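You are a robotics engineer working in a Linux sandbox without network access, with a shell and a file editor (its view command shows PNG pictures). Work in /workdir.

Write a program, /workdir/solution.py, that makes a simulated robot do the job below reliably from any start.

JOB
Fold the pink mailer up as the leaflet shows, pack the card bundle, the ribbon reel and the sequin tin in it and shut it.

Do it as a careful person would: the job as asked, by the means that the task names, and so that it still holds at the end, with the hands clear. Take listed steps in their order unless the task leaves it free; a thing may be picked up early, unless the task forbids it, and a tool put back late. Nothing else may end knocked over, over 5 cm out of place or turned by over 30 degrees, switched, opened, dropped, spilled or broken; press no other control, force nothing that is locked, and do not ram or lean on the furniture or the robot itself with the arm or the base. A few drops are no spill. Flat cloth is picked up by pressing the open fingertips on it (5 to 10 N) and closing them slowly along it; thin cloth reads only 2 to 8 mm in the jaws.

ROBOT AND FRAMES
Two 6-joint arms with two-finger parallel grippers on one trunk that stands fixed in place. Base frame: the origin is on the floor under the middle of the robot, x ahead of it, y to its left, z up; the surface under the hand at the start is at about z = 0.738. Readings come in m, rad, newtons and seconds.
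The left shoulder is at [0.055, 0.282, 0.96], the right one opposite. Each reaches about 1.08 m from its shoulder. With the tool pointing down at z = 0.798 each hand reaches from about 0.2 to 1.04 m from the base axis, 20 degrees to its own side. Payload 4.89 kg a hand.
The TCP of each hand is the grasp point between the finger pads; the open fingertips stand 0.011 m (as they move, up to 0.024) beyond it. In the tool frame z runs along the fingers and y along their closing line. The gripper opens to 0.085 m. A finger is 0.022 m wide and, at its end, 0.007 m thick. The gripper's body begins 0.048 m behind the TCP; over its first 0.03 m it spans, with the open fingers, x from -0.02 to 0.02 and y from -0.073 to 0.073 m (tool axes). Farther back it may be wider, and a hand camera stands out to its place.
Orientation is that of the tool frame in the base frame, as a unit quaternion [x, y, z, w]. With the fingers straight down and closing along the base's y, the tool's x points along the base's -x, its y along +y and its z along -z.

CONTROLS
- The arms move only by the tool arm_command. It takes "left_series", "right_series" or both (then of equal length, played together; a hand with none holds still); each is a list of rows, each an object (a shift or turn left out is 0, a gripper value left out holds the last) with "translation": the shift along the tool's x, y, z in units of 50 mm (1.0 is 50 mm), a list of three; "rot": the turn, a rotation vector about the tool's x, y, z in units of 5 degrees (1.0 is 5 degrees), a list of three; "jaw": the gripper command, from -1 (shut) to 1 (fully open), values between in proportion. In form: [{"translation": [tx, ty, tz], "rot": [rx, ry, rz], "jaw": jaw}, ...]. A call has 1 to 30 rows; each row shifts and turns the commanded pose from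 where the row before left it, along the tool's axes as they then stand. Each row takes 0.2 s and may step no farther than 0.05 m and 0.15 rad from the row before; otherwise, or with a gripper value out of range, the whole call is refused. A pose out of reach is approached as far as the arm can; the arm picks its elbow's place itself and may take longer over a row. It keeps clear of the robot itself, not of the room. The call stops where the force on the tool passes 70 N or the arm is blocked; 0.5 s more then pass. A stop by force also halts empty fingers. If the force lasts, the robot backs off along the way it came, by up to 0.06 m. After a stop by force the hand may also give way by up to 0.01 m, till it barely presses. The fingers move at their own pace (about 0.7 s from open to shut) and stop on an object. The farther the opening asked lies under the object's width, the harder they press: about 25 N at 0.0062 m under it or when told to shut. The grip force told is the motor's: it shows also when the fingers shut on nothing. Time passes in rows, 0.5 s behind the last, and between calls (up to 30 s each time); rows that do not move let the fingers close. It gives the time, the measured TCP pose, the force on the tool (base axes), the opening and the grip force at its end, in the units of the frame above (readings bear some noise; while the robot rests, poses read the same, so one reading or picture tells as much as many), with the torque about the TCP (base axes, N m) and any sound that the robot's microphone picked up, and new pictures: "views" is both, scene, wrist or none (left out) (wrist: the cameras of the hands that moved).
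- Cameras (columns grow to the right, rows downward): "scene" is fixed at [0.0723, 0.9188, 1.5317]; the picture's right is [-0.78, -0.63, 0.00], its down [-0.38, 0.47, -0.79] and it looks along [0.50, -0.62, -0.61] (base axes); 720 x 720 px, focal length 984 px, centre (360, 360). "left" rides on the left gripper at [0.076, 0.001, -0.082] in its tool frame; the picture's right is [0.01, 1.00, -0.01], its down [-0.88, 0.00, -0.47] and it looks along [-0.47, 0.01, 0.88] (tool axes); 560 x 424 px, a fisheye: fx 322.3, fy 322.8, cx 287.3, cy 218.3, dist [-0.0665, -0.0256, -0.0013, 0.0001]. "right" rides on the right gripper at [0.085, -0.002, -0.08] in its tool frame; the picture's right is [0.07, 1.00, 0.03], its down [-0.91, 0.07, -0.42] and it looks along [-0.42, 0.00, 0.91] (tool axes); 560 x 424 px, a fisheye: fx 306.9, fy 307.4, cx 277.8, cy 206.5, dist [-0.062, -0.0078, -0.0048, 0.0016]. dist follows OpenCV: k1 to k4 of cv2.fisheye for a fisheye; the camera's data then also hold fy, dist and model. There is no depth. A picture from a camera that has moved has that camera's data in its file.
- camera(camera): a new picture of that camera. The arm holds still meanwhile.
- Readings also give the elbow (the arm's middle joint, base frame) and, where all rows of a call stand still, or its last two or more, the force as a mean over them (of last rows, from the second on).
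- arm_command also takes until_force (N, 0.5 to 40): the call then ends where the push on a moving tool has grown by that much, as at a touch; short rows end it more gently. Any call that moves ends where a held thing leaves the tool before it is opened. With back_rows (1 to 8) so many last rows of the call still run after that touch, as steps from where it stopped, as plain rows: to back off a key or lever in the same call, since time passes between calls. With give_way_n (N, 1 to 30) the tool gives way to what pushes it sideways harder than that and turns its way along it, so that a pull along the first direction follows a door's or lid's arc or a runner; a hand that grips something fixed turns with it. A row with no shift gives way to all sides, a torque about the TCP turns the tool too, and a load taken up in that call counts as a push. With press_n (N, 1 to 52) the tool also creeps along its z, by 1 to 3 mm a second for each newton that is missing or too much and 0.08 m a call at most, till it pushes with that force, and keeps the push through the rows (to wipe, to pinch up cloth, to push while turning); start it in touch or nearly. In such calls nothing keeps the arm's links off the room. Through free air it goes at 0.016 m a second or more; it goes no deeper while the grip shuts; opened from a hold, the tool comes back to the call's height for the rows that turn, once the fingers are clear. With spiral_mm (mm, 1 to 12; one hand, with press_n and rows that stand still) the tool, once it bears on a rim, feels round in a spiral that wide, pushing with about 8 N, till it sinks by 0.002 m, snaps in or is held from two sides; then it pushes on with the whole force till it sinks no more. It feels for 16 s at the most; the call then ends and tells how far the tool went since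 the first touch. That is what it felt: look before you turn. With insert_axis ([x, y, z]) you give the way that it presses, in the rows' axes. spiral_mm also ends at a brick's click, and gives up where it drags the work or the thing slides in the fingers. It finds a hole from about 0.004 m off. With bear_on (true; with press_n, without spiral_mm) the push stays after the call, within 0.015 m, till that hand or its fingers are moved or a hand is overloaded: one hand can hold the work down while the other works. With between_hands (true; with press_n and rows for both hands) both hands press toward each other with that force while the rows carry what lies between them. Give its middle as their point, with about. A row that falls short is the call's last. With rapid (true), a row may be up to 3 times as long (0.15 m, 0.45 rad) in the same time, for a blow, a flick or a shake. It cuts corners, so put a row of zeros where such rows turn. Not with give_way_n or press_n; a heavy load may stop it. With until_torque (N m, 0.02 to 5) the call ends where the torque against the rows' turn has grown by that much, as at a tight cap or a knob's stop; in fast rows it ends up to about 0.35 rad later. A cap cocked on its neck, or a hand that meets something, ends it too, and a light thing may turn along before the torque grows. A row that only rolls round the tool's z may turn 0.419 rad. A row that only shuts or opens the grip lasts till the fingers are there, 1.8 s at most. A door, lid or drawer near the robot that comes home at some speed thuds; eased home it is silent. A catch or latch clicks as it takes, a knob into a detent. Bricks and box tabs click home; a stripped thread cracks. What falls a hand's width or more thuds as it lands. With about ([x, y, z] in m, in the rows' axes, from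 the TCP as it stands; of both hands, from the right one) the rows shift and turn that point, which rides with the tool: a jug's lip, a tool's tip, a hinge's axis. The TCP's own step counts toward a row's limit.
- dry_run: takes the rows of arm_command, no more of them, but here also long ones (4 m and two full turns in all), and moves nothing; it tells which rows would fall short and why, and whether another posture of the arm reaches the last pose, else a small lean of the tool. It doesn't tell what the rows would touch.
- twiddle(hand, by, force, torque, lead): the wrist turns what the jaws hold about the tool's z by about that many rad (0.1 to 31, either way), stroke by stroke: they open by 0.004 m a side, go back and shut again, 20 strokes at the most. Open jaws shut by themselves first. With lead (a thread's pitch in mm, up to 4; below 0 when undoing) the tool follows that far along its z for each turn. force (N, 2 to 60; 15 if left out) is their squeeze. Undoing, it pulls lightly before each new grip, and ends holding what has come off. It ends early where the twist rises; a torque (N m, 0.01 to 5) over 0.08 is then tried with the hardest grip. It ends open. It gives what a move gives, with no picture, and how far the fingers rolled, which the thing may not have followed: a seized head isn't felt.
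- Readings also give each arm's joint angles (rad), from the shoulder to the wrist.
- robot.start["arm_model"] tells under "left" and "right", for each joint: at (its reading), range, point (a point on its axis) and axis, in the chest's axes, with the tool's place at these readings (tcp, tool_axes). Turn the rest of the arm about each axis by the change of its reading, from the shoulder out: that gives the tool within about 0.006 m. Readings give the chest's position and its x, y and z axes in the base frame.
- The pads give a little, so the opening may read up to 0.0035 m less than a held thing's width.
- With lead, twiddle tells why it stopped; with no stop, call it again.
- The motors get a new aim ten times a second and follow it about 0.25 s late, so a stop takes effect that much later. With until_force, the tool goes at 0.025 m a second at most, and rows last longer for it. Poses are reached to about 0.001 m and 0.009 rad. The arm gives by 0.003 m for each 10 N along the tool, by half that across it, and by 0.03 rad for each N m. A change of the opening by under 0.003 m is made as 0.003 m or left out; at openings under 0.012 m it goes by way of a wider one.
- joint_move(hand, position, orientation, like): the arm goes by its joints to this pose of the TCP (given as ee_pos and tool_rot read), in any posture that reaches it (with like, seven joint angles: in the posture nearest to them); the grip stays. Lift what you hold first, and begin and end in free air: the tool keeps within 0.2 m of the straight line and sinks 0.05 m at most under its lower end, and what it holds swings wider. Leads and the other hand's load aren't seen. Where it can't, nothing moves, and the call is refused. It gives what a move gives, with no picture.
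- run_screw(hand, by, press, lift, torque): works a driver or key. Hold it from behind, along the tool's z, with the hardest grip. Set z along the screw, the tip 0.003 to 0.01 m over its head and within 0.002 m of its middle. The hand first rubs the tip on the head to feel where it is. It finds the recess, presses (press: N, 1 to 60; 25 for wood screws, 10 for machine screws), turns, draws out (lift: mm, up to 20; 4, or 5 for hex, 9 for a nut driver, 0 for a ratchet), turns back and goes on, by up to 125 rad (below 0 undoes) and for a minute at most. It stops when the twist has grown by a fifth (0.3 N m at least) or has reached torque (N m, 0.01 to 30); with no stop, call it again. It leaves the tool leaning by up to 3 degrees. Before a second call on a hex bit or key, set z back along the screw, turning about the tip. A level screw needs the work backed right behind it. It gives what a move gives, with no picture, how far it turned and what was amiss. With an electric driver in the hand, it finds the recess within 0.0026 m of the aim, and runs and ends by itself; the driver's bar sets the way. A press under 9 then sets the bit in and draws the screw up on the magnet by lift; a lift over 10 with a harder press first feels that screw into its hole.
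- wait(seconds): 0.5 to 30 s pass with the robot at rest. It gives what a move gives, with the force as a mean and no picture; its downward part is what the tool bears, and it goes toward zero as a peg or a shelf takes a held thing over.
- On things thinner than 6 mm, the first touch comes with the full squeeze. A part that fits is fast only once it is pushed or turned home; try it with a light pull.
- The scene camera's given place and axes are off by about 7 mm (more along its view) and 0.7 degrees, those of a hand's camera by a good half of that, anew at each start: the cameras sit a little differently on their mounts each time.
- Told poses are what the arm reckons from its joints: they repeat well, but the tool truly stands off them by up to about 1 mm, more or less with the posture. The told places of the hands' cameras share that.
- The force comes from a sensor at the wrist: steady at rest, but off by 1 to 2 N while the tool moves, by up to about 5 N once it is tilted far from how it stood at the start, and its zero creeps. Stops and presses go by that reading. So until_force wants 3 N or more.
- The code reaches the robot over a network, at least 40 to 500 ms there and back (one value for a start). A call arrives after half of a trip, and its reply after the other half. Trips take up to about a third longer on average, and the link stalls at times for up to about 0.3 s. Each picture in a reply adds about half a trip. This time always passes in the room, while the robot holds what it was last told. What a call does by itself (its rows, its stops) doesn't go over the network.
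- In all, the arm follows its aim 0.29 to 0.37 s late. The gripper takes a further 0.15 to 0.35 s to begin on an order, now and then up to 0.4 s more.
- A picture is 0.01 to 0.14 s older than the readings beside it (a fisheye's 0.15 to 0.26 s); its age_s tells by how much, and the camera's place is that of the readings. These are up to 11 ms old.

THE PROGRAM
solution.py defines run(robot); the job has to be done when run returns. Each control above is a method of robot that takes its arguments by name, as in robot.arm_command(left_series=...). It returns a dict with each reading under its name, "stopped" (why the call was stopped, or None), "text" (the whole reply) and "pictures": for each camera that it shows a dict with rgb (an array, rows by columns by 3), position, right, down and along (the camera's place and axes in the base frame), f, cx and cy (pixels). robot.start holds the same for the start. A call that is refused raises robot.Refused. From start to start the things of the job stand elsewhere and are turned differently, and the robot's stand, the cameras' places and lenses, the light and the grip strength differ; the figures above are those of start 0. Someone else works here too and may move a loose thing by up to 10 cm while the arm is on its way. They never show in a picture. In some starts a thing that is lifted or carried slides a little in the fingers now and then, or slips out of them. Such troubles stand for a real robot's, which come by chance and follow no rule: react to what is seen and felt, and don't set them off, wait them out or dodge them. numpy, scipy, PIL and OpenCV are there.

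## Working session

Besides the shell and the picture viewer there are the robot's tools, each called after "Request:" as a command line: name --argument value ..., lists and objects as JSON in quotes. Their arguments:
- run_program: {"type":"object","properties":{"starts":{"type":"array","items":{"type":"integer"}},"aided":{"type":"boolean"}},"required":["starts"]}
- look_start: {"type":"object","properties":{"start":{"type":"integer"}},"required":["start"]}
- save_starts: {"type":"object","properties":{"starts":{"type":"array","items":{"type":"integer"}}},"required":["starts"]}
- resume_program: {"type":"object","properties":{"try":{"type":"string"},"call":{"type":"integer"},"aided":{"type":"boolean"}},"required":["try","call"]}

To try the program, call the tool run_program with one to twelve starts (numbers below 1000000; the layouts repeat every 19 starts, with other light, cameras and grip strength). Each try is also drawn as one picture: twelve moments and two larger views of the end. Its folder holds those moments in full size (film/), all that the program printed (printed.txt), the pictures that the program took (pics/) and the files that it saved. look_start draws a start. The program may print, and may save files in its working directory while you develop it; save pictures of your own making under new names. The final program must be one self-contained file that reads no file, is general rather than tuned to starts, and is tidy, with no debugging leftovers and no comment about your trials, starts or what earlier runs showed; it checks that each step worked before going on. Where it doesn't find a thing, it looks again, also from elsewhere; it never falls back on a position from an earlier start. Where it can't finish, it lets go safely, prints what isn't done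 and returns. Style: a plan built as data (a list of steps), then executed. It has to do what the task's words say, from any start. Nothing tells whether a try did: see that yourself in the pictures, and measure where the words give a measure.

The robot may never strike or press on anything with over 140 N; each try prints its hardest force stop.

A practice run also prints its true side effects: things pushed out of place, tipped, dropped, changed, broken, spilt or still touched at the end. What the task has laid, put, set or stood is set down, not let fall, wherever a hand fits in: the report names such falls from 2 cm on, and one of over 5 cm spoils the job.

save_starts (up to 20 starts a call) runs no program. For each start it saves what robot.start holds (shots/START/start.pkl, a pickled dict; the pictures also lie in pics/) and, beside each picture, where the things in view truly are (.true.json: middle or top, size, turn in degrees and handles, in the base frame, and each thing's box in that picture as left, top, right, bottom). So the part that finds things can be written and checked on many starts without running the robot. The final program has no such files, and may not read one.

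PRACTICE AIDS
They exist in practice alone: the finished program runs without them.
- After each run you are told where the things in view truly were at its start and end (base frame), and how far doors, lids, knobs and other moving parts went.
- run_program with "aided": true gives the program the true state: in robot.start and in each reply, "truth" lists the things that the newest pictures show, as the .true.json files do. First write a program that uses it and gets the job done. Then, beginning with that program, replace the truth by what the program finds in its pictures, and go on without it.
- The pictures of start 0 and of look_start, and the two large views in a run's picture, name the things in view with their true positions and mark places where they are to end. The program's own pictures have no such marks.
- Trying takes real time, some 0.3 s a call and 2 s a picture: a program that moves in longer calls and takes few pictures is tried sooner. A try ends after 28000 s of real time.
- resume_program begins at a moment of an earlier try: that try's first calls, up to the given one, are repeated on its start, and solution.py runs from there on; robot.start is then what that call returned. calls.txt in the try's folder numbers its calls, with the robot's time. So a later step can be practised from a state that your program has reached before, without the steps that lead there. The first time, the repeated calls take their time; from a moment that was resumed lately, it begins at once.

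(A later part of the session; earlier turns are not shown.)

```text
truly, parts that move: pink mailer front wall turns from 90 (shut) to 0 (open) degrees: 0 at the start, 0 to 132.2 on the way, 89.2 at the end; pink mailer left front ear turns from 90 (shut) to 0 (open) degrees: -0 at the start, -0 to 153.5 on the way, 89.6 at the end; pink mailer left outer wall turns from 90 (shut) to 0 (open) degrees: 0 at the start, 0 to 93.9 on the way, 89.6 at the end; pink mailer left wall top turns from 90 (shut) to 0 (open) degrees: 0 at the start, 0 to 99.2 on the way, 94.3 at the end; pink mailer left inner wall turns from 90 (shut) to 0 (open) degrees: 0 at the start, 0 to 98.2 on the way, 85 at the end; pink mailer back wall turns from 90 (shut) to 0 (open) degrees: -0 at the start, -0 to 136.2 on the way, 91.2 at the end; pink mailer left back ear turns from 90 (shut) to 0 (open) degrees: 0 at the start, -2.5 to 157.7 on the way, 89.6 at the end; pink mailer right front ear turns from 90 (shut) to 0 (open) degrees: -0 at the start, -0 to 157.9 on the way, 89.6 at the end

start 248: the program ran to its end; ended at 749 s after 227 calls; force stops 0; side effects: none; picture: runs/092_start248/film.png
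truly, at the start (base frame, m): pink mailer middle [0.638, 0.174, 0.732], turned -88.0 degrees; card bundle middle [0.943, -0.098, 0.745], turned 109.0 degrees; pink mailer inside top [0.642, 0.175, 0.734], turned -88.0 degrees; ribbon reel middle [0.853, -0.16, 0.745], turned -77.0 degrees; sequin tin middle [0.769, -0.195, 0.746], turned -14.0 degrees; pink mailer left front ear middle [0.54, 0.289, 0.732], turned to -0.0 degrees (shut 90.0, open 0.0); pink mailer right inner wall middle [0.645, -0.019, 0.732], turned to 0.0 degrees (shut 90.0, open 0.0); pink mailer left outer wall middle [0.633, 0.299, 0.732], turned to 0.0 degrees (shut 90.0, open 0.0); pink mailer left wall top middle [0.631, 0.334, 0.732], turned to 0.0 degrees (shut 90.0, open 0.0); pink mailer left inner wall middle [0.63, 0.368, 0.732], turned to 0.0 degrees (shut 90.0, open 0.0); pink mailer front wall middle [0.544, 0.171, 0.732], turned to 0.0 degrees (shut 90.0, open 0.0); pink mailer right wall top middle [0.644, 0.015, 0.732], turned to 0.0 degrees (shut 90.0, open 0.0); pink mailer left back ear middle [0.726, 0.296, 0.732], turned to 0.0 degrees (shut 90.0, open 0.0); mug middle [0.82, -0.369, 0.777], turned 90.0 degrees; pink mailer right front ear middle [0.549, 0.053, 0.732], turned to -0.0 degrees (shut 90.0, open 0.0); pink mailer right outer wall middle [0.643, 0.05, 0.732], turned to 0.0 degrees (shut 90.0, open 0.0)
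truly, at the end (base frame, m): pink mailer right wall top middle [0.652, 0.088, 0.795], turned to 91.9 degrees (shut 90.0, open 0.0); pink mailer left wall top middle [0.647, 0.268, 0.795], turned to 94.1 degrees (shut 90.0, open 0.0); pink mailer right lid wing middle [0.653, 0.099, 0.77], turned to 96.2 degrees (shut 90.0, open 0.0); pink mailer right outer wall middle [0.652, 0.085, 0.764], turned to 89.6 degrees (shut 90.0, open 0.0); pink mailer right inner wall middle [0.651, 0.092, 0.764], turned to 87.5 degrees (shut 90.0, open 0.0); pink mailer left lid wing middle [0.649, 0.258, 0.77], turned to 94.6 degrees (shut 90.0, open 0.0); pink mailer left outer wall middle [0.647, 0.272, 0.764], turned to 89.6 degrees (shut 90.0, open 0.0); pink mailer left inner wall middle [0.647, 0.265, 0.764], turned to 85.2 degrees (shut 90.0, open 0.0); pink mailer lid middle [0.65, 0.178, 0.793], turned to 91.2 degrees (shut 90.0, open 0.0); pink mailer front wall middle [0.586, 0.177, 0.763], turned to 89.5 degrees (shut 90.0, open 0.0); pink mailer back wall middle [0.712, 0.18, 0.764], turned to 90.9 degrees (shut 90.0, open 0.0); gift board middle [0.854, -0.129, 0.734], turned -66.0 degrees
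truly, parts that move: pink mailer left front ear turns from 90 (shut) to 0 (open) degrees: -0 at the start, -0 to 154.2 on the way, 89.6 at the end; pink mailer right inner wall turns from 90 (shut) to 0 (open) degrees: 0 at the start, 0 to 101.1 on the way, 87.5 at the end; pink mailer left outer wall turns from 90 (shut) to 0 (open) degrees: 0 at the start, 0 to 94.2 on the way, 89.6 at the end; pink mailer left wall top turns from 90 (shut) to 0 (open) degrees: 0 at the start, -0.3 to 99.4 on the way, 94.1 at the end; pink mailer left inner wall turns from 90 (shut) to 0 (open) degrees: 0 at the start, -0.2 to 103.1 on the way, 85.2 at the end; pink mailer front wall turns from 90 (shut) to 0 (open) degrees: 0 at the start, 0 to 131.3 on the way, 89.5 at the end; pink mailer right wall top turns from 90 (shut) to 0 (open) degrees: 0 at the start, 0 to 99.3 on the way, 91.9 at the end; pink mailer left back ear turns from 90 (shut) to 0 (open) degrees: 0 at the start, -1.7 to 157.5 on the way, 89.6 at the end
Could not raise the left side wall: the outer panel stands at only 1 degrees

start 249: the program ran to its end; ended at 855 s after 232 calls; force stops 0; side effects: none; picture: runs/092_start249/film.png
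truly, at the start (base frame, m): pink mailer middle [0.71, 0.214, 0.732], turned -90.0 degrees; card bundle middle [0.891, -0.161, 0.745], turned 95.0 degrees; pink mailer inside top [0.714, 0.214, 0.734], turned -90.0 degrees; ribbon reel middle [0.813, -0.196, 0.745], turned -13.0 degrees; sequin tin middle [0.71, -0.234, 0.745], turned 104.0 degrees; pink mailer front wall middle [0.611, 0.214, 0.732], turned to 0.0 degrees (shut 90.0, open 0.0); pink mailer left outer wall middle [0.71, 0.348, 0.732], turned to 0.0 degrees (shut 90.0, open 0.0); pink mailer left front ear middle [0.612, 0.335, 0.732], turned to -0.0 degrees (shut 90.0, open 0.0); pink mailer back wall middle [0.809, 0.214, 0.732], turned to -0.0 degrees (shut 90.0, open 0.0); pink mailer left wall top middle [0.71, 0.389, 0.732], turned to 0.0 degrees (shut 90.0, open 0.0); pink mailer left back ear middle [0.808, 0.335, 0.732], turned to 0.0 degrees (shut 90.0, open 0.0); pink mailer right front ear middle [0.613, 0.093, 0.732], turned to -0.0 degrees (shut 90.0, open 0.0); pink mailer right outer wall middle [0.71, 0.08, 0.732], turned to 0.0 degrees (shut 90.0, open 0.0); pink mailer left inner wall middle [0.71, 0.429, 0.732], turned to 0.0 degrees (shut 90.0, open 0.0); pink mailer right back ear middle [0.808, 0.094, 0.732], turned to 0.0 degrees (shut 90.0, open 0.0); gift board middle [0.805, -0.212, 0.734], turned -67.0 degrees
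truly, at the end (base frame, m): pink mailer right wall top middle [0.724, 0.142, 0.807], turned to 92.2 degrees (shut 90.0, open 0.0); pink mailer left wall top middle [0.717, 0.328, 0.807], turned to 93.5 degrees (shut 90.0, open 0.0); pink mailer right lid wing middle [0.725, 0.153, 0.777], turned to 96.8 degrees (shut 90.0, open 0.0); pink mailer right outer wall middle [0.725, 0.138, 0.77], turned to 89.6 degrees (shut 90.0, open 0.0); pink mailer right inner wall middle [0.724, 0.146, 0.77], turned to 87.2 degrees (shut 90.0, open 0.0); pink mailer left lid wing middle [0.719, 0.317, 0.777], turned to 97.2 degrees (shut 90.0, open 0.0); pink mailer left outer wall middle [0.717, 0.332, 0.77], turned to 89.7 degrees (shut 90.0, open 0.0); pink mailer lid middle [0.721, 0.235, 0.805], turned to 91.2 degrees (shut 90.0, open 0.0); pink mailer left inner wall middle [0.718, 0.325, 0.77], turned to 85.9 degrees (shut 90.0, open 0.0); pink mailer front wall middle [0.659, 0.233, 0.769], turned to 89.3 degrees (shut 90.0, open 0.0); pink mailer tuck flap middle [0.662, 0.233, 0.768], turned to 88.4 degrees (shut 90.0, open 0.0); pink mailer back wall middle [0.782, 0.237, 0.77], turned to 91.0 degrees (shut 90.0, open 0.0); gift board middle [0.805, -0.212, 0.734], turned -67.0 degrees; purple t-shirt middle [0.924, 0.692, 0.763], its own corners (two of the hem, then the upper outer ends) [[1.002, 0.705, 0.732], [0.931, 0.688, 0.732], [0.864, 0.784, 0.732], [0.987, 0.621, 0.732]], the middle of its top edge [0.838, 0.705, 0.736], 20% lying open
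truly, parts that move: pink mailer front wall turns from 90 (shut) to 0 (open) degrees: 0 at the start, 0 to 120.7 on the way, 89.3 at the end; pink mailer left outer wall turns from 90 (shut) to 0 (open) degrees: 0 at the start, 0 to 93.2 on the way, 89.7 at the end; pink mailer left front ear turns from 90 (shut) to 0 (open) degrees: -0 at the start, -0 to 149.7 on the way, 89.6 at the end; pink mailer back wall turns from 90 (shut) to 0 (open) degrees: -0 at the start, -0 to 136.6 on the way, 91 at the end; pink mailer left wall top turns from 90 (shut) to 0 (open) degrees: 0 at the start, 0 to 99.5 on the way, 93.5 at the end; pink mailer left back ear turns from 90 (shut) to 0 (open) degrees: 0 at the start, -2.8 to 151.6 on the way, 89.6 at the end; pink mailer right front ear turns from 90 (shut) to 0 (open) degrees: -0 at the start, -0 to 156.4 on the way, 89.6 at the end; pink mailer right outer wall turns from 90 (shut) to 0 (open) degrees: 0 at the start, 0 to 93.7 on the way, 89.6 at the end

start 250: the program ran to its end; ended at 745 s after 226 calls; force stops 0; side effects: none; picture: runs/092_start250/film.png
truly, at the start (base frame, m): pink mailer middle [0.538, 0.064, 0.736], turned -61.0 degrees; card bundle middle [0.646, -0.23, 0.748], turned -26.0 degrees; pink mailer inside top [0.542, 0.067, 0.737], turned -61.0 degrees; ribbon reel middle [0.536, -0.227, 0.75], turned 12.0 degrees; sequin tin middle [0.477, -0.177, 0.749], turned -37.0 degrees; succulent middle [0.744, -0.431, 0.789], turned -11.0 degrees; pink mailer left back ear middle [0.562, 0.212, 0.736], turned to 0.0 degrees (shut 90.0, open 0.0); pink mailer left outer wall middle [0.477, 0.173, 0.736], turned to 0.0 degrees (shut 90.0, open 0.0); pink mailer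 left wall top middle [0.459, 0.204, 0.736], turned to 0.0 degrees (shut 90.0, open 0.0); pink mailer back wall middle [0.621, 0.111, 0.736], turned to -0.0 degrees (shut 90.0, open 0.0); pink mailer left inner wall middle [0.442, 0.235, 0.736], turned to 0.0 degrees (shut 90.0, open 0.0); pink mailer left lid wing middle [0.651, 0.249, 0.736], turned to 0.0 degrees (shut 90.0, open 0.0); pink mailer left front ear middle [0.399, 0.12, 0.736], turned to -0.0 degrees (shut 90.0, open 0.0); pink mailer lid middle [0.702, 0.157, 0.736], turned to 0.0 degrees (shut 90.0, open 0.0); pink mailer front wall middle [0.456, 0.018, 0.736], turned to 0.0 degrees (shut 90.0, open 0.0); gift board middle [0.568, -0.214, 0.737], turned -118.0 degrees
truly, at the end (base frame, m): pink mailer right wall top middle [0.635, 0.033, 0.801], turned to 92.6 degrees (shut 90.0, open 0.0); pink mailer left wall top middle [0.593, 0.206, 0.801], turned to 93.2 degrees (shut 90.0, open 0.0); pink mailer right lid wing middle [0.634, 0.043, 0.775], turned to 95.5 degrees (shut 90.0, open 0.0); pink mailer right outer wall middle [0.636, 0.03, 0.769], turned to 89.6 degrees (shut 90.0, open 0.0); pink mailer right inner wall middle [0.634, 0.037, 0.769], turned to 86.8 degrees (shut 90.0, open 0.0); pink mailer left lid wing middle [0.597, 0.195, 0.775], turned to 96.1 degrees (shut 90.0, open 0.0); pink mailer left outer wall middle [0.593, 0.209, 0.769], turned to 89.6 degrees (shut 90.0, open 0.0); pink mailer left inner wall middle [0.594, 0.202, 0.768], turned to 86.2 degrees (shut 90.0, open 0.0); pink mailer lid middle [0.615, 0.119, 0.799], turned to 91.2 degrees (shut 90.0, open 0.0); pink mailer front wall middle [0.553, 0.105, 0.768], turned to 89.4 degrees (shut 90.0, open 0.0); pink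 mailer back wall middle [0.674, 0.134, 0.768], turned to 91.0 degrees (shut 90.0, open 0.0); gift board middle [0.568, -0.214, 0.737], turned -118.0 degrees
truly, parts that move: pink mailer left back ear turns from 90 (shut) to 0 (open) degrees: 0 at the start, -1.2 to 157.6 on the way, 89.6 at the end; pink mailer left outer wall turns from 90 (shut) to 0 (open) degrees: 0 at the start, 0 to 93.9 on the way, 89.6 at the end; pink mailer left wall top turns from 90 (shut) to 0 (open) degrees: 0 at the start, 0 to 99.3 on the way, 93.2 at the end; pink mailer back wall turns from 90 (shut) to 0 (open) degrees: -0 at the start, -0 to 135.2 on the way, 91 at the end; pink mailer left inner wall turns from 90 (shut) to 0 (open) degrees: 0 at the start, 0 to 100.9 on the way, 86.2 at the end; pink mailer left lid wing turns from 90 (shut) to 0 (open) degrees: 0 at the start, -0.5 to 163.2 on the way, 96.1 at the end; pink mailer left front ear turns from 90 (shut) to 0 (open) degrees: -0 at the start, -0 to 152.2 on the way, 89.5 at the end; pink mailer lid turns from 90 (shut) to 0 (open) degrees: 0 at the start, -7.1 to 91.2 on the way, 91.2 at the end

start 251: the program ran to its end; ended at 769 s after 229 calls; force stops 0; side effects: none; picture: runs/092_start251/film.png
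truly, at the start (base frame, m): pink mailer middle [0.427, 0.22, 0.737], turned -91.0 degrees; card bundle middle [0.549, -0.02, 0.749], turned -155.0 degrees; pink mailer inside top [0.431, 0.22, 0.739], turned -91.0 degrees; ribbon reel middle [0.465, -0.154, 0.75], turned 173.0 degrees; sequin tin middle [0.479, -0.085, 0.75], turned 118.0 degrees; pink mailer left lid wing middle [0.609, 0.322, 0.737], turned to 0.0 degrees (shut 90.0, open 0.0); leaflet middle [0.872, 0.336, 0.868], turned -78.0 degrees; pink mailer tuck flap middle [0.695, 0.218, 0.737], turned to -0.0 degrees (shut 90.0, open 0.0); pink mailer lid middle [0.608, 0.219, 0.737], turned to -0.0 degrees (shut 90.0, open 0.0); pink mailer left back ear middle [0.518, 0.334, 0.737], turned to 0.0 degrees (shut 90.0, open 0.0); gift board middle [0.506, -0.085, 0.738], turned -34.0 degrees; succulent middle [0.661, -0.274, 0.79], turned -88.0 degrees; pink mailer back wall middle [0.518, 0.22, 0.737], turned to -0.0 degrees (shut 90.0, open 0.0); pink mailer left outer wall middle [0.428, 0.343, 0.737], turned to -0.0 degrees (shut 90.0, open 0.0); pink mailer left wall top middle [0.428, 0.378, 0.737], turned to 0.0 degrees (shut 90.0, open 0.0); pink mailer right lid wing middle [0.607, 0.116, 0.737], turned to 0.0 degrees (shut 90.0, open 0.0)
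truly, at the end (base frame, m): pink mailer right wall top middle [0.6, 0.209, 0.8], turned to 91.5 degrees (shut 90.0, open 0.0); pink mailer left wall top middle [0.594, 0.386, 0.8], turned to 93.7 degrees (shut 90.0, open 0.0); pink mailer right lid wing middle [0.601, 0.221, 0.775], turned to 97.0 degrees (shut 90.0, open 0.0); pink mailer right outer wall middle [0.601, 0.206, 0.769], turned to 89.6 degrees (shut 90.0, open 0.0); pink mailer right inner wall middle [0.6, 0.213, 0.769], turned to 87.9 degrees (shut 90.0, open 0.0); pink mailer left lid wing middle [0.596, 0.375, 0.775], turned to 95.0 degrees (shut 90.0, open 0.0); pink mailer left outer wall middle [0.594, 0.389, 0.769], turned to 89.6 degrees (shut 90.0, open 0.0); pink mailer left inner wall middle [0.594, 0.382, 0.769], turned to 85.7 degrees (shut 90.0, open 0.0); pink mailer lid middle [0.598, 0.298, 0.798], turned to 91.1 degrees (shut 90.0, open 0.0); pink mailer front wall middle [0.537, 0.295, 0.769], turned to 89.2 degrees (shut 90.0, open 0.0); pink mailer back wall middle [0.657, 0.3, 0.769], turned to 91.1 degrees (shut 90.0, open 0.0); gift board middle [0.506, -0.085, 0.738], turned -34.0 degrees; leaflet middle [0.872, 0.336, 0.868], turned -78.0 degrees; purple t-shirt middle [0.592, 0.784, 0.768], its own corners (two of the hem, then the upper outer ends) [[0.668, 0.804, 0.737], [0.599, 0.782, 0.737], [0.524, 0.871, 0.737], [0.66, 0.72, 0.737]], the middle of its top edge [0.505, 0.79, 0.741], 20% lying open
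truly, parts that move: pink mailer left lid wing turns from 90 (shut) to 0 (open) degrees: 0 at the start, -1 to 161.1 on the way, 95 at the end; pink mailer tuck flap turns from 90 (shut) to 0 (open) degrees: -0 at the start, -0.2 to 113.8 on the way, 88.5 at the end; pink mailer lid turns from 90 (shut) to 0 (open) degrees: -0 at the start, -8.5 to 91.1 on the way, 91.1 at the end; pink mailer left back ear turns from 90 (shut) to 0 (open) degrees: 0 at the start, -0.4 to 154.2 on the way, 89.5 at the end; pink mailer back wall turns from 90 (shut) to 0 (open) degrees: -0 at the start, -0 to 134.4 on the way, 91.1 at the end; pink mailer left outer wall turns from 90 (shut) to 0 (open) degrees: -0 at the start, -0 to 93.5 on the way, 89.6 at the end; pink mailer left wall top turns from 90 (shut) to 0 (open) degrees: 0 at the start, 0 to 99.3 on the way, 93.7 at the end; pink mailer right lid wing turns from 90 (shut) to 0 (open) degrees: 0 at the start, -0.6 to 164.5 on the way, 97 at the end

start 252: the program ran to its end; ended at 775 s after 224 calls; force stops 0; side effects: none; picture: runs/092_start252/film.png
truly, at the start (base frame, m): pink mailer middle [0.68, 0.247, 0.749], turned -62.0 degrees; card bundle middle [0.692, -0.067, 0.762], turned -132.0 degrees; pink mailer inside top [0.684, 0.249, 0.75], turned -62.0 degrees; ribbon reel middle [0.711, -0.169, 0.761], turned -129.0 degrees; sequin tin middle [0.747, -0.246, 0.762], turned 8.0 degrees; pink mailer front wall middle [0.594, 0.201, 0.749], turned to 0.0 degrees (shut 90.0, open 0.0); pink mailer left front ear middle [0.537, 0.311, 0.749], turned to -0.0 degrees (shut 90.0, open 0.0); pink mailer left outer wall middle [0.616, 0.368, 0.749], turned to -0.0 degrees (shut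 90.0, open 0.0); pink mailer back wall middle [0.766, 0.292, 0.749], turned to -0.0 degrees (shut 90.0, open 0.0); pink mailer right front ear middle [0.653, 0.092, 0.749], turned to -0.0 degrees (shut 90.0, open 0.0); pink mailer left wall top middle [0.597, 0.403, 0.749], turned to 0.0 degrees (shut 90.0, open 0.0); pink mailer right outer wall middle [0.744, 0.126, 0.749], turned to -0.0 degrees (shut 90.0, open 0.0); pink mailer left back ear middle [0.707, 0.401, 0.749], turned to 0.0 degrees (shut 90.0, open 0.0); pink mailer left inner wall middle [0.578, 0.438, 0.749], turned to 0.0 degrees (shut 90.0, open 0.0); pink mailer right back ear middle [0.823, 0.182, 0.749], turned to 0.0 degrees (shut 90.0, open 0.0); pink mailer right wall top middle [0.763, 0.09, 0.749], turned to 0.0 degrees (shut 90.0, open 0.0)
truly, at the end (base frame, m): pink mailer right wall top middle [0.719, 0.178, 0.822], turned to 93.0 degrees (shut 90.0, open 0.0); pink mailer left wall top middle [0.672, 0.367, 0.822], turned to 94.0 degrees (shut 90.0, open 0.0); pink mailer right lid wing middle [0.718, 0.189, 0.792], turned to 95.8 degrees (shut 90.0, open 0.0); pink mailer right outer wall middle [0.72, 0.175, 0.786], turned to 89.6 degrees (shut 90.0, open 0.0); pink mailer right inner wall middle [0.718, 0.182, 0.786], turned to 86.4 degrees (shut 90.0, open 0.0); pink mailer left lid wing middle [0.676, 0.356, 0.792], turned to 96.5 degrees (shut 90.0, open 0.0); pink mailer left outer wall middle [0.672, 0.37, 0.786], turned to 89.7 degrees (shut 90.0, open 0.0); pink mailer lid middle [0.696, 0.273, 0.82], turned to 91.2 degrees (shut 90.0, open 0.0); pink mailer left inner wall middle [0.673, 0.363, 0.786], turned to 85.4 degrees (shut 90.0, open 0.0); pink mailer front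 wall middle [0.637, 0.258, 0.785], turned to 89.3 degrees (shut 90.0, open 0.0); pink mailer back wall middle [0.754, 0.287, 0.786], turned to 91.0 degrees (shut 90.0, open 0.0); gift board middle [0.715, -0.138, 0.75], turned 12.0 degrees
truly, parts that move: pink mailer front wall turns from 90 (shut) to 0 (open) degrees: 0 at the start, 0 to 118.1 on the way, 89.3 at the end; pink mailer left front ear turns from 90 (shut) to 0 (open) degrees: -0 at the start, -0 to 147.5 on the way, 89.5 at the end; pink mailer left outer wall turns from 90 (shut) to 0 (open) degrees: -0 at the start, -0 to 92.7 on the way, 89.7 at the end; pink mailer back wall turns from 90 (shut) to 0 (open) degrees: -0 at the start, -0 to 135.5 on the way, 91 at the end; pink mailer right front ear turns from 90 (shut) to 0 (open) degrees: -0 at the start, -0 to 155.4 on the way, 89.5 at the end; pink mailer left wall top turns from 90 (shut) to 0 (open) degrees: 0 at the start, 0 to 99.4 on the way, 94 at the end; pink mailer right outer wall turns from 90 (shut) to 0 (open) degrees: -0 at the start, -0 to 93.3 on the way, 89.6 at the end; pink mailer left back ear turns from 90 (shut) to 0 (open) degrees: 0 at the start, -1.5 to 152.7 on the way, 89.5 at the end

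start 253: the program ran to its end; ended at 749 s after 232 calls; force stops 0; side effects: none; picture: runs/092_start253/film.png
truly, at the start (base frame, m): pink mailer middle [0.759, 0.197, 0.736], turned -49.0 degrees; card bundle middle [0.807, -0.258, 0.75], turned 98.0 degrees; pink mailer inside top [0.762, 0.2, 0.737], turned -49.0 degrees; ribbon reel middle [0.798, -0.156, 0.749], turned 10.0 degrees; sequin tin middle [0.792, -0.072, 0.749], turned 93.0 degrees; pink mailer left front ear middle [0.604, 0.227, 0.736], turned to -0.0 degrees (shut 90.0, open 0.0); pink mailer front wall middle [0.684, 0.132, 0.736], turned to 0.0 degrees (shut 90.0, open 0.0); pink mailer left outer wall middle [0.67, 0.301, 0.736], turned to 0.0 degrees (shut 90.0, open 0.0); pink mailer left wall top middle [0.643, 0.332, 0.736], turned to 0.0 degrees (shut 90.0, open 0.0); pink mailer left inner wall middle [0.617, 0.362, 0.736], turned to 0.0 degrees (shut 90.0, open 0.0); pink mailer right front ear middle [0.765, 0.04, 0.736], turned to -0.0 degrees (shut 90.0, open 0.0); gift board middle [0.806, -0.187, 0.738], turned -169.0 degrees; pink mailer left back ear middle [0.753, 0.355, 0.736], turned to 0.0 degrees (shut 90.0, open 0.0)
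truly, at the end (base frame, m): pink mailer right wall top middle [0.751, 0.114, 0.811], turned to 93.3 degrees (shut 90.0, open 0.0); pink mailer left wall top middle [0.731, 0.305, 0.811], turned to 93.0 degrees (shut 90.0, open 0.0); pink mailer right lid wing middle [0.751, 0.126, 0.78], turned to 97.0 degrees (shut 90.0, open 0.0); pink mailer right outer wall middle [0.752, 0.111, 0.774], turned to 89.7 degrees (shut 90.0, open 0.0); pink mailer right inner wall middle [0.751, 0.118, 0.774], turned to 86.2 degrees (shut 90.0, open 0.0); pink mailer left lid wing middle [0.733, 0.294, 0.78], turned to 95.9 degrees (shut 90.0, open 0.0); pink mailer left outer wall middle [0.731, 0.308, 0.774], turned to 89.7 degrees (shut 90.0, open 0.0); pink mailer left inner wall middle [0.731, 0.301, 0.774], turned to 86.5 degrees (shut 90.0, open 0.0); pink mailer lid middle [0.741, 0.21, 0.809], turned to 91.2 degrees (shut 90.0, open 0.0); pink mailer front wall middle [0.679, 0.203, 0.773], turned to 89.3 degrees (shut 90.0, open 0.0); pink mailer back wall middle [0.802, 0.216, 0.774], turned to 91.0 degrees (shut 90.0, open 0.0); gift board middle [0.806, -0.187, 0.738], turned -169.0 degrees
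truly, parts that move: pink mailer left front ear turns from 90 (shut) to 0 (open) degrees: -0 at the start, -0 to 149.1 on the way, 89.6 at the end; pink mailer front wall turns from 90 (shut) to 0 (open) degrees: 0 at the start, 0 to 124.8 on the way, 89.3 at the end; pink mailer left outer wall turns from 90 (shut) to 0 (open) degrees: 0 at the start, 0 to 93.1 on the way, 89.7 at the end; pink mailer left wall top turns from 90 (shut) to 0 (open) degrees: 0 at the start, 0 to 99.4 on the way, 93 at the end; pink mailer left inner wall turns from 90 (shut) to 0 (open) degrees: 0 at the start, 0 to 107.1 on the way, 86.5 at the end; pink mailer right front ear turns from 90 (shut) to 0 (open) degrees: -0 at the start, -0 to 155 on the way, 89.7 at the end; pink mailer left back ear turns from 90 (shut) to 0 (open) degrees: 0 at the start, -2.5 to 153.8 on the way, 89.6 at the end; pink mailer right outer wall turns from 90 (shut) to 0 (open) degrees: 0 at the start, 0 to 93.7 on the way, 89.7 at the end

start 254: the program ran to its end; ended at 758 s after 235 calls; force stops 0; side effects: none; picture: runs/092_start254/film.png
truly, at the start (base frame, m): pink mailer middle [0.572, 0.375, 0.747], turned -79.0 degrees; card bundle middle [0.802, 0.029, 0.759], turned 18.0 degrees; pink mailer inside top [0.576, 0.375, 0.748], turned -79.0 degrees; ribbon reel middle [0.878, 0.078, 0.76], turned 160.0 degrees; sequin tin middle [0.944, 0.097, 0.759], turned 147.0 degrees; pink mailer front wall middle [0.478, 0.357, 0.747], turned to 0.0 degrees (shut 90.0, open 0.0); pink mailer left front ear middle [0.455, 0.484, 0.747], turned to -0.0 degrees (shut 90.0, open 0.0); pink mailer left outer wall middle [0.546, 0.511, 0.747], turned to 0.0 degrees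 (shut 90.0, open 0.0); pink mailer back wall middle [0.666, 0.392, 0.747], turned to -0.0 degrees (shut 90.0, open 0.0); pink mailer right front ear middle [0.503, 0.23, 0.747], turned to -0.0 degrees (shut 90.0, open 0.0); pink mailer left wall top middle [0.539, 0.548, 0.747], turned to 0.0 degrees (shut 90.0, open 0.0); pink mailer right outer wall middle [0.598, 0.238, 0.747], turned to 0.0 degrees (shut 90.0, open 0.0); pink mailer left back ear middle [0.641, 0.519, 0.747], turned to 0.0 degrees (shut 90.0, open 0.0); pink mailer left inner wall middle [0.532, 0.584, 0.747], turned to 0.0 degrees (shut 90.0, open 0.0); pink mailer right wall top middle [0.605, 0.201, 0.747], turned to 0.0 degrees (shut 90.0, open 0.0); pink mailer right back ear middle [0.689, 0.265, 0.747], turned to 0.0 degrees (shut 90.0, open 0.0)
truly, at the end (base frame, m): pink mailer right wall top middle [0.688, 0.208, 0.815], turned to 91.8 degrees (shut 90.0, open 0.0); pink mailer left wall top middle [0.657, 0.409, 0.815], turned to 92.8 degrees (shut 90.0, open 0.0); pink mailer right lid wing middle [0.688, 0.219, 0.787], turned to 96.5 degrees (shut 90.0, open 0.0); pink mailer right outer wall middle [0.689, 0.205, 0.781], turned to 89.6 degrees (shut 90.0, open 0.0); pink mailer right inner wall middle [0.688, 0.212, 0.781], turned to 87.6 degrees (shut 90.0, open 0.0); pink mailer left lid wing middle [0.66, 0.399, 0.787], turned to 96.1 degrees (shut 90.0, open 0.0); pink mailer left outer wall middle [0.656, 0.413, 0.781], turned to 89.6 degrees (shut 90.0, open 0.0); pink mailer left inner wall middle [0.657, 0.405, 0.781], turned to 86.6 degrees (shut 90.0, open 0.0); pink mailer lid middle [0.673, 0.309, 0.813], turned to 91.1 degrees (shut 90.0, open 0.0); pink mailer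 front wall middle [0.611, 0.299, 0.781], turned to 89.3 degrees (shut 90.0, open 0.0); pink mailer back wall middle [0.733, 0.318, 0.781], turned to 91.0 degrees (shut 90.0, open 0.0); gift board middle [0.858, 0.072, 0.748], turned 124.0 degrees; leaflet middle [0.968, 0.516, 0.878], turned -68.0 degrees
truly, parts that move: pink mailer front wall turns from 90 (shut) to 0 (open) degrees: 0 at the start, 0 to 132 on the way, 89.3 at the end; pink mailer left front ear turns from 90 (shut) to 0 (open) degrees: -0 at the start, -0 to 152.3 on the way, 89.5 at the end; pink mailer left outer wall turns from 90 (shut) to 0 (open) degrees: 0 at the start, 0 to 93.6 on the way, 89.6 at the end; pink mailer back wall turns from 90 (shut) to 0 (open) degrees: -0 at the start, -0 to 136 on the way, 91 at the end; pink mailer right front ear turns from 90 (shut) to 0 (open) degrees: -0 at the start, -0 to 157.2 on the way, 89.5 at the end; pink mailer left wall top turns from 90 (shut) to 0 (open) degrees: 0 at the start, 0 to 99.4 on the way, 92.8 at the end; pink mailer right outer wall turns from 90 (shut) to 0 (open) degrees: 0 at the start, 0 to 93.5 on the way, 89.6 at the end; pink mailer left back ear turns from 90 (shut) to 0 (open) degrees: 0 at the start, -2.2 to 155.6 on the way, 89.5 at the end
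Could not raise the front wall: the front panel stands at only -0 degrees

start 255: the program ran to its end; ended at 839 s after 237 calls; force stops 1, the hardest at 70 N; side effects: none; picture: runs/092_start255/film.png
truly, at the start (base frame, m): pink mailer middle [0.469, 0.07, 0.74], turned -79.0 degrees; card bundle middle [0.516, -0.324, 0.753], turned -117.0 degrees; pink mailer inside top [0.473, 0.071, 0.742], turned -79.0 degrees; ribbon reel middle [0.424, -0.329, 0.754], turned 4.0 degrees; sequin tin middle [0.338, -0.295, 0.754], turned -88.0 degrees; succulent middle [0.654, -0.473, 0.787], turned 73.0 degrees; pink mailer back wall middle [0.562, 0.087, 0.74], turned to -0.0 degrees (shut 90.0, open 0.0); mug middle [0.806, -0.366, 0.788], turned -77.0 degrees; pink mailer lid middle [0.653, 0.105, 0.74], turned to -0.0 degrees (shut 90.0, open 0.0); pink mailer left back ear middle [0.538, 0.205, 0.74], turned to 0.0 degrees (shut 90.0, open 0.0); pink mailer right back ear middle [0.583, -0.031, 0.74], turned to 0.0 degrees (shut 90.0, open 0.0); pink mailer left lid wing middle [0.632, 0.216, 0.74], turned to 0.0 degrees (shut 90.0, open 0.0); pink mailer right lid wing middle [0.674, -0.007, 0.74], turned to 0.0 degrees (shut 90.0, open 0.0); pink mailer left outer wall middle [0.444, 0.201, 0.74], turned to -0.0 degrees (shut 90.0, open 0.0); pink mailer right outer wall middle [0.494, -0.061, 0.74], turned to -0.0 degrees (shut 90.0, open 0.0); pink mailer front wall middle [0.377, 0.052, 0.74], turned to 0.0 degrees (shut 90.0, open 0.0)
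truly, at the end (base frame, m): pink mailer right wall top middle [0.53, -0.015, 0.813], turned to 92.5 degrees (shut 90.0, open 0.0); pink mailer left wall top middle [0.488, 0.168, 0.813], turned to 93.0 degrees (shut 90.0, open 0.0); pink mailer right lid wing middle [0.529, -0.003, 0.784], turned to 97.8 degrees (shut 90.0, open 0.0); pink mailer right outer wall middle [0.531, -0.018, 0.777], turned to 89.6 degrees (shut 90.0, open 0.0); pink mailer right inner wall middle [0.53, -0.011, 0.777], turned to 87.0 degrees (shut 90.0, open 0.0); pink mailer left lid wing middle [0.491, 0.158, 0.784], turned to 96.2 degrees (shut 90.0, open 0.0); pink mailer left outer wall middle [0.487, 0.171, 0.777], turned to 89.6 degrees (shut 90.0, open 0.0); pink mailer left inner wall middle [0.488, 0.164, 0.777], turned to 86.4 degrees (shut 90.0, open 0.0); pink mailer lid middle [0.509, 0.077, 0.811], turned to 91.3 degrees (shut 90.0, open 0.0); pink mailer front wall middle [0.452, 0.063, 0.776], turned to 89.3 degrees (shut 90.0, open 0.0); pink mailer back wall middle [0.565, 0.09, 0.777], turned to 91.0 degrees (shut 90.0, open 0.0); gift board middle [0.449, -0.323, 0.742], turned -95.0 degrees; mug middle [0.806, -0.366, 0.788], turned -77.0 degrees
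truly, parts that move: pink mailer back wall turns from 90 (shut) to 0 (open) degrees: -0 at the start, -0 to 135.2 on the way, 91 at the end; pink mailer lid turns from 90 (shut) to 0 (open) degrees: -0 at the start, -5.6 to 91.3 on the way, 91.3 at the end; pink mailer left back ear turns from 90 (shut) to 0 (open) degrees: 0 at the start, -1.2 to 153 on the way, 89.5 at the end; pink mailer right back ear turns from 90 (shut) to 0 (open) degrees: 0 at the start, -1.3 to 158.5 on the way, 89.5 at the end; pink mailer left lid wing turns from 90 (shut) to 0 (open) degrees: 0 at the start, -0.8 to 163 on the way, 96.2 at the end; pink mailer right lid wing turns from 90 (shut) to 0 (open) degrees: 0 at the start, -0.3 to 166.1 on the way, 97.8 at the end; pink mailer left outer wall turns from 90 (shut) to 0 (open) degrees: -0 at the start, -0 to 93.5 on the way, 89.6 at the end; pink mailer right outer wall turns from 90 (shut) to 0 (open) degrees: -0 at the start, -0 to 93.8 on the way, 89.6 at the end
Could not raise the front wall: stopped in row 9 (left hand): the force on the tool passed its limit at 70 N (the readings are from after the stop); the commanded pose is now the measured one

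start 256: the program ran to its end; ended at 840 s after 243 calls; force stops 1, the hardest at 70 N; side effects: none; picture: runs/092_start256/film.png
truly, at the start (base frame, m): pink mailer middle [0.516, 0.183, 0.75], turned -123.0 degrees; card bundle middle [0.715, -0.134, 0.764], turned -173.0 degrees; pink mailer inside top [0.52, 0.181, 0.752], turned -123.0 degrees; ribbon reel middle [0.633, -0.157, 0.763], turned -31.0 degrees; sequin tin middle [0.554, -0.205, 0.762], turned 148.0 degrees; pink mailer left inner wall middle [0.634, 0.363, 0.75], turned to 0.0 degrees (shut 90.0, open 0.0); pink mailer left wall top middle [0.614, 0.331, 0.75], turned to 0.0 degrees (shut 90.0, open 0.0); pink mailer left outer wall middle [0.592, 0.299, 0.75], turned to -0.0 degrees (shut 90.0, open 0.0); pink mailer left back ear middle [0.662, 0.238, 0.75], turned to 0.0 degrees (shut 90.0, open 0.0); spray bottle middle [0.6, -0.451, 0.883], turned -71.0 degrees; pink mailer left lid wing middle [0.736, 0.18, 0.75], turned to 0.0 degrees (shut 90.0, open 0.0); pink mailer left front ear middle [0.509, 0.339, 0.75], turned to -0.0 degrees (shut 90.0, open 0.0); pink mailer back wall middle [0.594, 0.132, 0.75], turned to -0.0 degrees (shut 90.0, open 0.0); mug middle [0.752, -0.367, 0.794], turned 167.0 degrees; gift board middle [0.654, -0.173, 0.752], turned -69.0 degrees; leaflet middle [0.991, 0.23, 0.881], turned -80.0 degrees
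truly, at the end (base frame, m): pink mailer right wall top middle [0.6, 0.208, 0.82], turned to 92.0 degrees (shut 90.0, open 0.0); pink mailer left wall top middle [0.602, 0.409, 0.82], turned to 92.2 degrees (shut 90.0, open 0.0); pink mailer right lid wing middle [0.601, 0.219, 0.792], turned to 95.8 degrees (shut 90.0, open 0.0); pink mailer right outer wall middle [0.6, 0.205, 0.786], turned to 89.6 degrees (shut 90.0, open 0.0); pink mailer right inner wall middle [0.6, 0.212, 0.786], turned to 87.4 degrees (shut 90.0, open 0.0); pink mailer left lid wing middle [0.604, 0.398, 0.792], turned to 95.2 degrees (shut 90.0, open 0.0); pink mailer left outer wall middle [0.603, 0.412, 0.786], turned to 89.6 degrees (shut 90.0, open 0.0); pink mailer left inner wall middle [0.602, 0.405, 0.786], turned to 87.2 degrees (shut 90.0, open 0.0); pink mailer lid middle [0.601, 0.309, 0.818], turned to 91.3 degrees (shut 90.0, open 0.0); pink mailer front wall middle [0.543, 0.309, 0.785], turned to 89.3 degrees (shut 90.0, open 0.0); pink mailer back wall middle [0.659, 0.308, 0.785], turned to 91.0 degrees (shut 90.0, open 0.0); purple t-shirt middle [0.758, 0.682, 0.78], its own corners (two of the hem, then the upper outer ends) [[0.837, 0.694, 0.75], [0.766, 0.678, 0.75], [0.7, 0.775, 0.75], [0.82, 0.61, 0.75]], the middle of its top edge [0.673, 0.696, 0.754], 20% lying open; gift board middle [0.654, -0.173, 0.752], turned -69.0 degrees
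truly, parts that move: pink mailer left inner wall turns from 90 (shut) to 0 (open) degrees: 0 at the start, -0.1 to 108.2 on the way, 87.2 at the end; pink mailer left wall top turns from 90 (shut) to 0 (open) degrees: 0 at the start, 0 to 99.3 on the way, 92.2 at the end; pink mailer left outer wall turns from 90 (shut) to 0 (open) degrees: -0 at the start, -0 to 93.3 on the way, 89.6 at the end; pink mailer left back ear turns from 90 (shut) to 0 (open) degrees: 0 at the start, -0.7 to 154.2 on the way, 89.5 at the end; pink mailer left lid wing turns from 90 (shut) to 0 (open) degrees: 0 at the start, -0.7 to 162.2 on the way, 95.2 at the end; pink mailer left front ear turns from 90 (shut) to 0 (open) degrees: -0 at the start, -0 to 150.1 on the way, 89.5 at the end; pink mailer back wall turns from 90 (shut) to 0 (open) degrees: -0 at the start, -0 to 134.7 on the way, 91 at the end; pink mailer right back ear turns from 90 (shut) to 0 (open) degrees: 0 at the start, -0.7 to 159.2 on the way, 89.5 at the end
Could not raise the front wall: stopped in row 7 (left hand): the force on the tool passed its limit at 70 N (the readings are from after the stop); the commanded pose is now the measured one
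```

```bash
cd /workdir; dev/r 092; for s in 237 254 255 256; do echo "#### $s"; awk '/^== raise_front/{p=1} /^== fold_ears/{p=0} p' runs/092_start$s/log.txt | sed 's/stops so far.*//' | cut -c1-150; done; echo; awk '/^== raise_side_wall 1/{p=1} /^== raise_side_wall -1/{p=0} p' runs/092_start248/log.txt | cut -c1-170
```

```text
# 092_start237 (L9)  DONE t=823 real=1426 call=256 lid=91 tuck=88 Lw=98 |box(1,1,2) y-0 t0 card[7, -35, 13]t0 ribb[31, 49, 12]t0 sequ[-21, 37, 12]t0
FAILED raise_front_wall() call=55 the front panel stands at only 1 degrees
# 092_start246 (L18)  DONE t=781 real=1325 call=233 lid=91 tuck=88 |box(1,0,-0) y-0 t0 card[7, -38, 10]t0 ribb[33, 39, 11]t0 sequ[-15, 32, 11]t0
# 092_start247 (L0)  DONE t=671 real=1111 call=212 lid=91 tuck=89 Li=85 |box(0,1,2) y-0 t0 card[7, -36, 12]t0 ribb[39, 48, 12]t0 sequ[-10, 34, 13]t0
# 092_start248 (L1)  DONE t=749 real=1219 call=227 lid=91 tuck=88 Li=85 |box(-0,-0,1) y-0 t0 card[5, -35, 11]t0 ribb[37, 42, 11]t0 sequ[-10, 35, 12]t0
FAILED raise_side_wall(1,) call=81 the outer panel stands at only 1 degrees
# 092_start249 (L2)  DONE t=854 real=1367 call=232 lid=91 tuck=88 |box(1,1,1) y-0 t0 card[5, -34, 11]t0 ribb[32, 43, 11]t0 sequ[-19, 36, 11]t0
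# 092_start250 (L3)  DONE t=745 real=1223 call=226 lid=91 tuck=88 |box(0,1,2) y-0 t0 card[4, -38, 11]t0 ribb[36, 40, 12]t0 sequ[-12, 36, 12]t0
# 092_start251 (L4)  DONE t=768 real=1221 call=229 lid=91 tuck=88 |box(0,-1,0) y-0 t0 card[6, -37, 10]t0 ribb[35, 40, 10]t0 sequ[-13, 36, 10]t0
# 092_start252 (L5)  DONE t=775 real=1290 call=224 lid=91 tuck=88 Li=85 |box(1,-0,1) y0 t0 card[5, -37, 11]t0 ribb[32, 43, 10]t0 sequ[-19, 34, 11]t0
# 092_start253 (L6)  DONE t=749 real=1251 call=232 lid=91 tuck=88 |box(-0,-0,2) y-0 t0 card[2, -38, 12]t0 ribb[35, 49, 12]t0 sequ[-12, 35, 12]t0
# 092_start254 (L7)  DONE t=758 real=1238 call=235 lid=91 tuck=88 |box(0,1,2) y0 t0 card[6, -37, 11]t0 ribb[34, 47, 13]t0 sequ[-17, 41, 12]t0
FAILED raise_front_wall() call=47 the front panel stands at only -0 degrees
# 092_start255 (L8)  DONE t=838 real=1351 call=237 lid=91 tuck=88 Rw=98 |box(-1,-0,1) y-0 t0 card[5, -35, 11]t0 ribb[27, 43, 12]t0 sequ[-22, 35, 12]t0
FAILED raise_front_wall() call=48 stopped in row 9 (left hand): the force on the tool passed its limit at 70 N (the readings are from 
# 092_start256 (L9)  DONE t=840 real=1364 call=243 lid=91 tuck=88 |box(1,1,2) y-0 t0 card[8, -34, 13]t0 ribb[28, 49, 12]t0 sequ[-21, 38, 12]t0
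FAILED raise_front_wall() call=55 stopped in row 7 (left hand): the force on the tool passed its limit at 70 N (the readings are from 
#### 237
== raise_front_wall t=175 call=42 B=68 Lbe=-1 Rbe=-1 |box(1,2,2) y-0 t0 
43 approach:2 l; 
44 approach:6 l; 
45 raise_front_:5 l F(-9,-4,38) e(0,1,-5); 
46 raise_front_:5 l F(-1,0,40) e(3,1,0); 
47 approach:2 [l F(-2,0,40)] r; 
48 approach:6 r; 
49 prise_up:13 r F(0,-0,2) e(-0,0,4);  touch
50 prise_up:14 r F(-10,-2,5) e(9,-0,1); 
51 prise_up:16 r e(14,-0,-0); F=2 |box(3,1,2) y1 t0
52 raise_front_:8 r; 
53 raise_front_:9 l F(-0,1,40); r; 
54 raise_front_:10 r; 
55 withdraw:7 l e(2,-2,-16) o85.2; r o85.2; F=0 |box(1,4,2) y1 t0
  seen 503 front wall=1/0
FAILED raise_front_wall() call=55 the front panel stands at only 1 degrees
== raise_front_wall t=219 call=55 B=68 Lbe=-1 Rbe=-1 |box(0,1,2) y0 t0 
56 approach:2 l; F=2
57 approach:6 l; 
58 raise_front_:5 l F(-9,-3,38) e(-0,-0,-5); 
59 raise_front_:5 l F(-0,-4,41) e(3,1,0); 
60 approach:2 [l F(-1,-3,41)] r; 
61 approach:6 r; 
62 prise_up:13 r F(-0,-0,3) e(0,-0,4);  touch
63 prise_up:14 r F(-10,0,5) e(9,0,1); 
64 prise_up:16 [l F(0,0,42)] r F(-3,2,-0) e(11,1,-1); F=71 |box(2,1,2) y1 t0
65 raise_front_:8 [l F(8,3,40) d(1,1,0)] r F(-12,-1,9) e(-3,0,5); F=116
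66 raise_front_:9 l F(9,3,40) e(2,2,0); r F(-12,-1,9) e(-3,0,5); 
67 raise_front_:10 r e(2,0,1); 
68 withdraw:7 l e(-0,-3,-14) o85.2; r o85.2; F=68 |box(2,3,2) y2 t0
  seen 343 front wall=69/68
#### 254
== raise_front_wall t=130 call=34 B=73 Lbe=-1 Rbe=-1 |box(-0,-0,2) y0 t0 
35 approach:2 l; 
36 approach:6 l; 
37 raise_front_:5 l F(-9,-5,37) e(0,0,-5); B=71
38 raise_front_:5 l F(0,-4,43) e(3,1,0); 
39 approach:2 [l F(0,-4,43)] r; 
40 approach:6 r; 
41 prise_up:13 r e(0,1,4);  touch
42 prise_up:14 r F(-12,-3,3) e(8,-0,1); 
43 prise_up:16 [l F(2,-1,40) d(1,1,0)] r e(12,-1,-0); |box(2,1,2) y1 t0
44 raise_front_:8 r; 
45 raise_front_:9 l F(2,-2,40); r; 
46 raise_front_:10 r; 
47 withdraw:7 l F(1,-1,-3) e(2,-2,-15) o85.1; r o85.1; lid=0 |box(0,3,2) y1 t0
  seen 517 front wall=-0/0
FAILED raise_front_wall() call=47 the front panel stands at only -0 degrees
== raise_front_wall t=174 call=47 B=70 Lbe=-1 Rbe=-1 |box(0,-0,2) y0 t0 
48 approach:2 l F(0,-1,-3); 
49 approach:6 l; 
50 raise_front_:5 l F(-9,-5,38) e(-0,0,-6); 
51 raise_front_:5 l F(-1,-2,41) e(3,1,0); 
52 approach:2 [l F(-1,-2,41)] r e(-1,-2,-0); 
53 approach:6 r; 
54 prise_up:13 r e(-0,1,4);  touch
55 prise_up:14 r F(-12,-3,5) e(7,-1,1); 
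56 prise_up:16 [l F(3,-2,42)] r F(-6,1,0) e(10,-0,-2); F=72
57 raise_front_:8 r F(-5,-0,1); F=132
58 raise_front_:9 l F(3,-2,42); r F(-4,-0,1); 
59 raise_front_:10 r e(3,-1,1); F=77
60 withdraw:7 l F(1,-1,-2) e(1,-1,-17) o85.1; r o84.7; |box(-1,3,2) y0 t0
  seen 381 front wall=78/77
#### 255
== raise_front_wall t=145 call=34 B=72 Lbe=-1 Rbe=-1 Rw=1 |box(-0,-0,1) y0 t0 
35 approach:2 l e(-1,2,-1); 
36 approach:6 l; 
37 raise_front_:5 l F(-8,3,36) e(-0,0,-6); 
38 raise_front_:5 l F(-1,2,41) e(3,-1,0); 
39 approach:2 [l F(-1,2,40)] r; 
40 approach:6 r; 
41 prise_up:13 r e(-0,0,4);  touch
42 prise_up:14 r F(-10,1,5) e(8,-0,1); 
43 prise_up:16 r e(-35,11,-47); |box(1,-1,1) y1 t0 
TROUBLE Failed('stopped in row 9 (left hand): the force on the tool passed its limit at 70 N (the readings are from after the stop); the commanded pos
44 snap:1  taken
45 snap:1  taken
46 snap:1  taken
47 let_go:10 l; r;  
48 withdraw:7 l o85.1; r o85.1;  
  seen 556 front wall=-0/1
FAILED raise_front_wall() call=48 stopped in row 9 (left hand): the force on the tool passed its limit at 70 N (the readings are from 
== raise_front_wall t=182 call=48 B=71 Lbe=-1 Rbe=-1 Rw=1 |box(-1,-0,1) y0 t0 
49 approach:2 l;  
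50 approach:6 l;  
51 raise_front_:5 l F(-8,3,39) e(0,0,-6);  
52 raise_front_:5 l F(-1,-1,42) e(3,-1,0);  
53 approach:2 r;  
54 approach:6 r;  
55 prise_up:13 r e(1,0,5);  
56 prise_up:14 r F(-11,-3,7) e(7,-0,1);  
57 prise_up:16 r F(-4,0,-0) e(9,1,-1); F=71 
58 raise_front_:8 [l F(12,5,40) d(2,1,0)] r F(-20,-1,13) e(-4,-1,5); F=115 B=69 |box(2,0,1) y2 t0 
59 raise_front_:9 l F(12,4,40) e(3,1,0); r F(-19,-1,13) e(-4,-1,5);  
60 raise_front_:10 [l F(4,5,40)] r e(2,-0,0); F=67 
61 withdraw:7 l e(2,-3,-14) o85.1; r o85.1; |box(0,4,1) y2 t0 
  seen 448 front wall=67/67
#### 256
== raise_front_wall t=180 call=41 B=68 |box(0,1,2) y1 t0 
42 approach:2 l; 
43 approach:6 l; 
44 raise_front_:5 l F(-9,-4,38) e(-0,0,-6); 
45 raise_front_:5 l F(-2,2,41) e(3,1,0); 
46 approach:2 [l F(-2,2,41)] r; 
47 approach:6 r; 
48 prise_up:13 r F(-1,1,2) e(0,0,4);  touch
49 prise_up:14 r F(-12,-2,7) e(7,-0,1); 
50 prise_up:16 r e(-35,16,-48);  
TROUBLE Failed('stopped in row 7 (left hand): the force on the tool passed its limit at 70 N (the readings are from after the stop); the commanded pos
51 snap:1  taken
52 snap:1  taken
53 snap:1  taken
54 let_go:10 l; r;  
55 withdraw:7 l o85.3; r e(-2,-0,1) o85.3;  
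  seen 475 front wall=-1/0
FAILED raise_front_wall() call=55 stopped in row 7 (left hand): the force on the tool passed its limit at 70 N (the readings are from 
== raise_front_wall t=217 call=55 B=68 |box(0,1,2) y0 t0 
56 approach:2 l;  
57 approach:6 l;  
58 raise_front_:5 l F(-9,-3,38) e(-0,0,-5);  
59 raise_front_:5 l F(1,-2,40) e(3,2,0);  
60 approach:2 [l F(1,-2,40)] r;  
61 approach:6 r;  
62 prise_up:13 r F(-1,1,2) e(0,0,4);  
63 prise_up:14 r F(-12,-2,6) e(7,0,1);  
64 prise_up:16 r F(-5,1,2) e(9,1,-1); F=72 
65 raise_front_:8 [l F(9,2,39)] r F(-14,-2,10) e(-3,0,5); F=118 |box(2,1,2) y2 t0 
66 raise_front_:9 l F(10,1,40); r F(-15,-1,10) e(-3,0,5);  
67 raise_front_:10 r e(2,-0,1);  
68 withdraw:7 l e(2,-3,-15) o85.3; r o85.3; F=69 |box(0,4,2) y2 t0 
  seen 363 front wall=70/69

== raise_side_wall 1 t=253 call=71 F=66 B=66 Lfe=88 Lbe=90 Rfe=90 Rbe=91 |box(-1,0,1) y-0 t0 
72 approach:2 l; r o60.3; 
73 approach:6 l; r o60.3; 
74 pinch:2 r o2.9; 
75 raise_side_w:12 r o3.1; F=75 |box(1,-4,3) y-0 t2
76 raise_side_w:13 l; 
77 raise_side_w:14 l e(0,-2,-1); r F(-3,-3,15) e(1,0,7) o3.1; F=76 |box(3,-0,1) y-0 t0
78 raise_side_w:16 l; r F(-3,-3,14) e(1,0,7) o3.1; 
79 raise_side_w:17 l; [r F(-3,-3,15)] 
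80 raise_side_w:18 r e(1,0,7) o29.9; 
81 withdraw:7 l e(0,-2,-1) o85.3; r e(0,2,1) o85.3; 
  seen 518 left outer wall=1/0
FAILED raise_side_wall(1,) call=81 the outer panel stands at only 1 degrees
== raise_side_wall 1 t=283 call=81 F=76 B=65 Lfe=88 Lbe=90 Rfe=90 Rbe=91 |box(0,1,1) y-0 t0 
82 approach:2 l e(2,-1,0); r o60.3; 
83 approach:6 l; r o60.3; 
84 pinch:2 r o2.9; F=78
85 raise_side_w:12 r o2.9; F=74 Ro=4 |box(0,-0,15) y-0 t6
86 raise_side_w:13 l; 
87 raise_side_w:14 l e(-2,-1,-0); r o3.1; F=76 Lfe=108 Lbe=100 Lo=94 Lt=11 Li=9 Ro=1 |box(0,-0,2) y-0 t1
88 raise_side_w:16 l e(-2,-1,-0); r o3.1; 
89 raise_side_w:17 l; Lfe=88 Lo=50 Lt=1 Li=1
90 raise_side_w:18 r o29.9; Lbe=90
91 withdraw:7 l e(-2,-1,-0) o85.3; r o85.3; 
  seen 514 left outer wall=52/50
```

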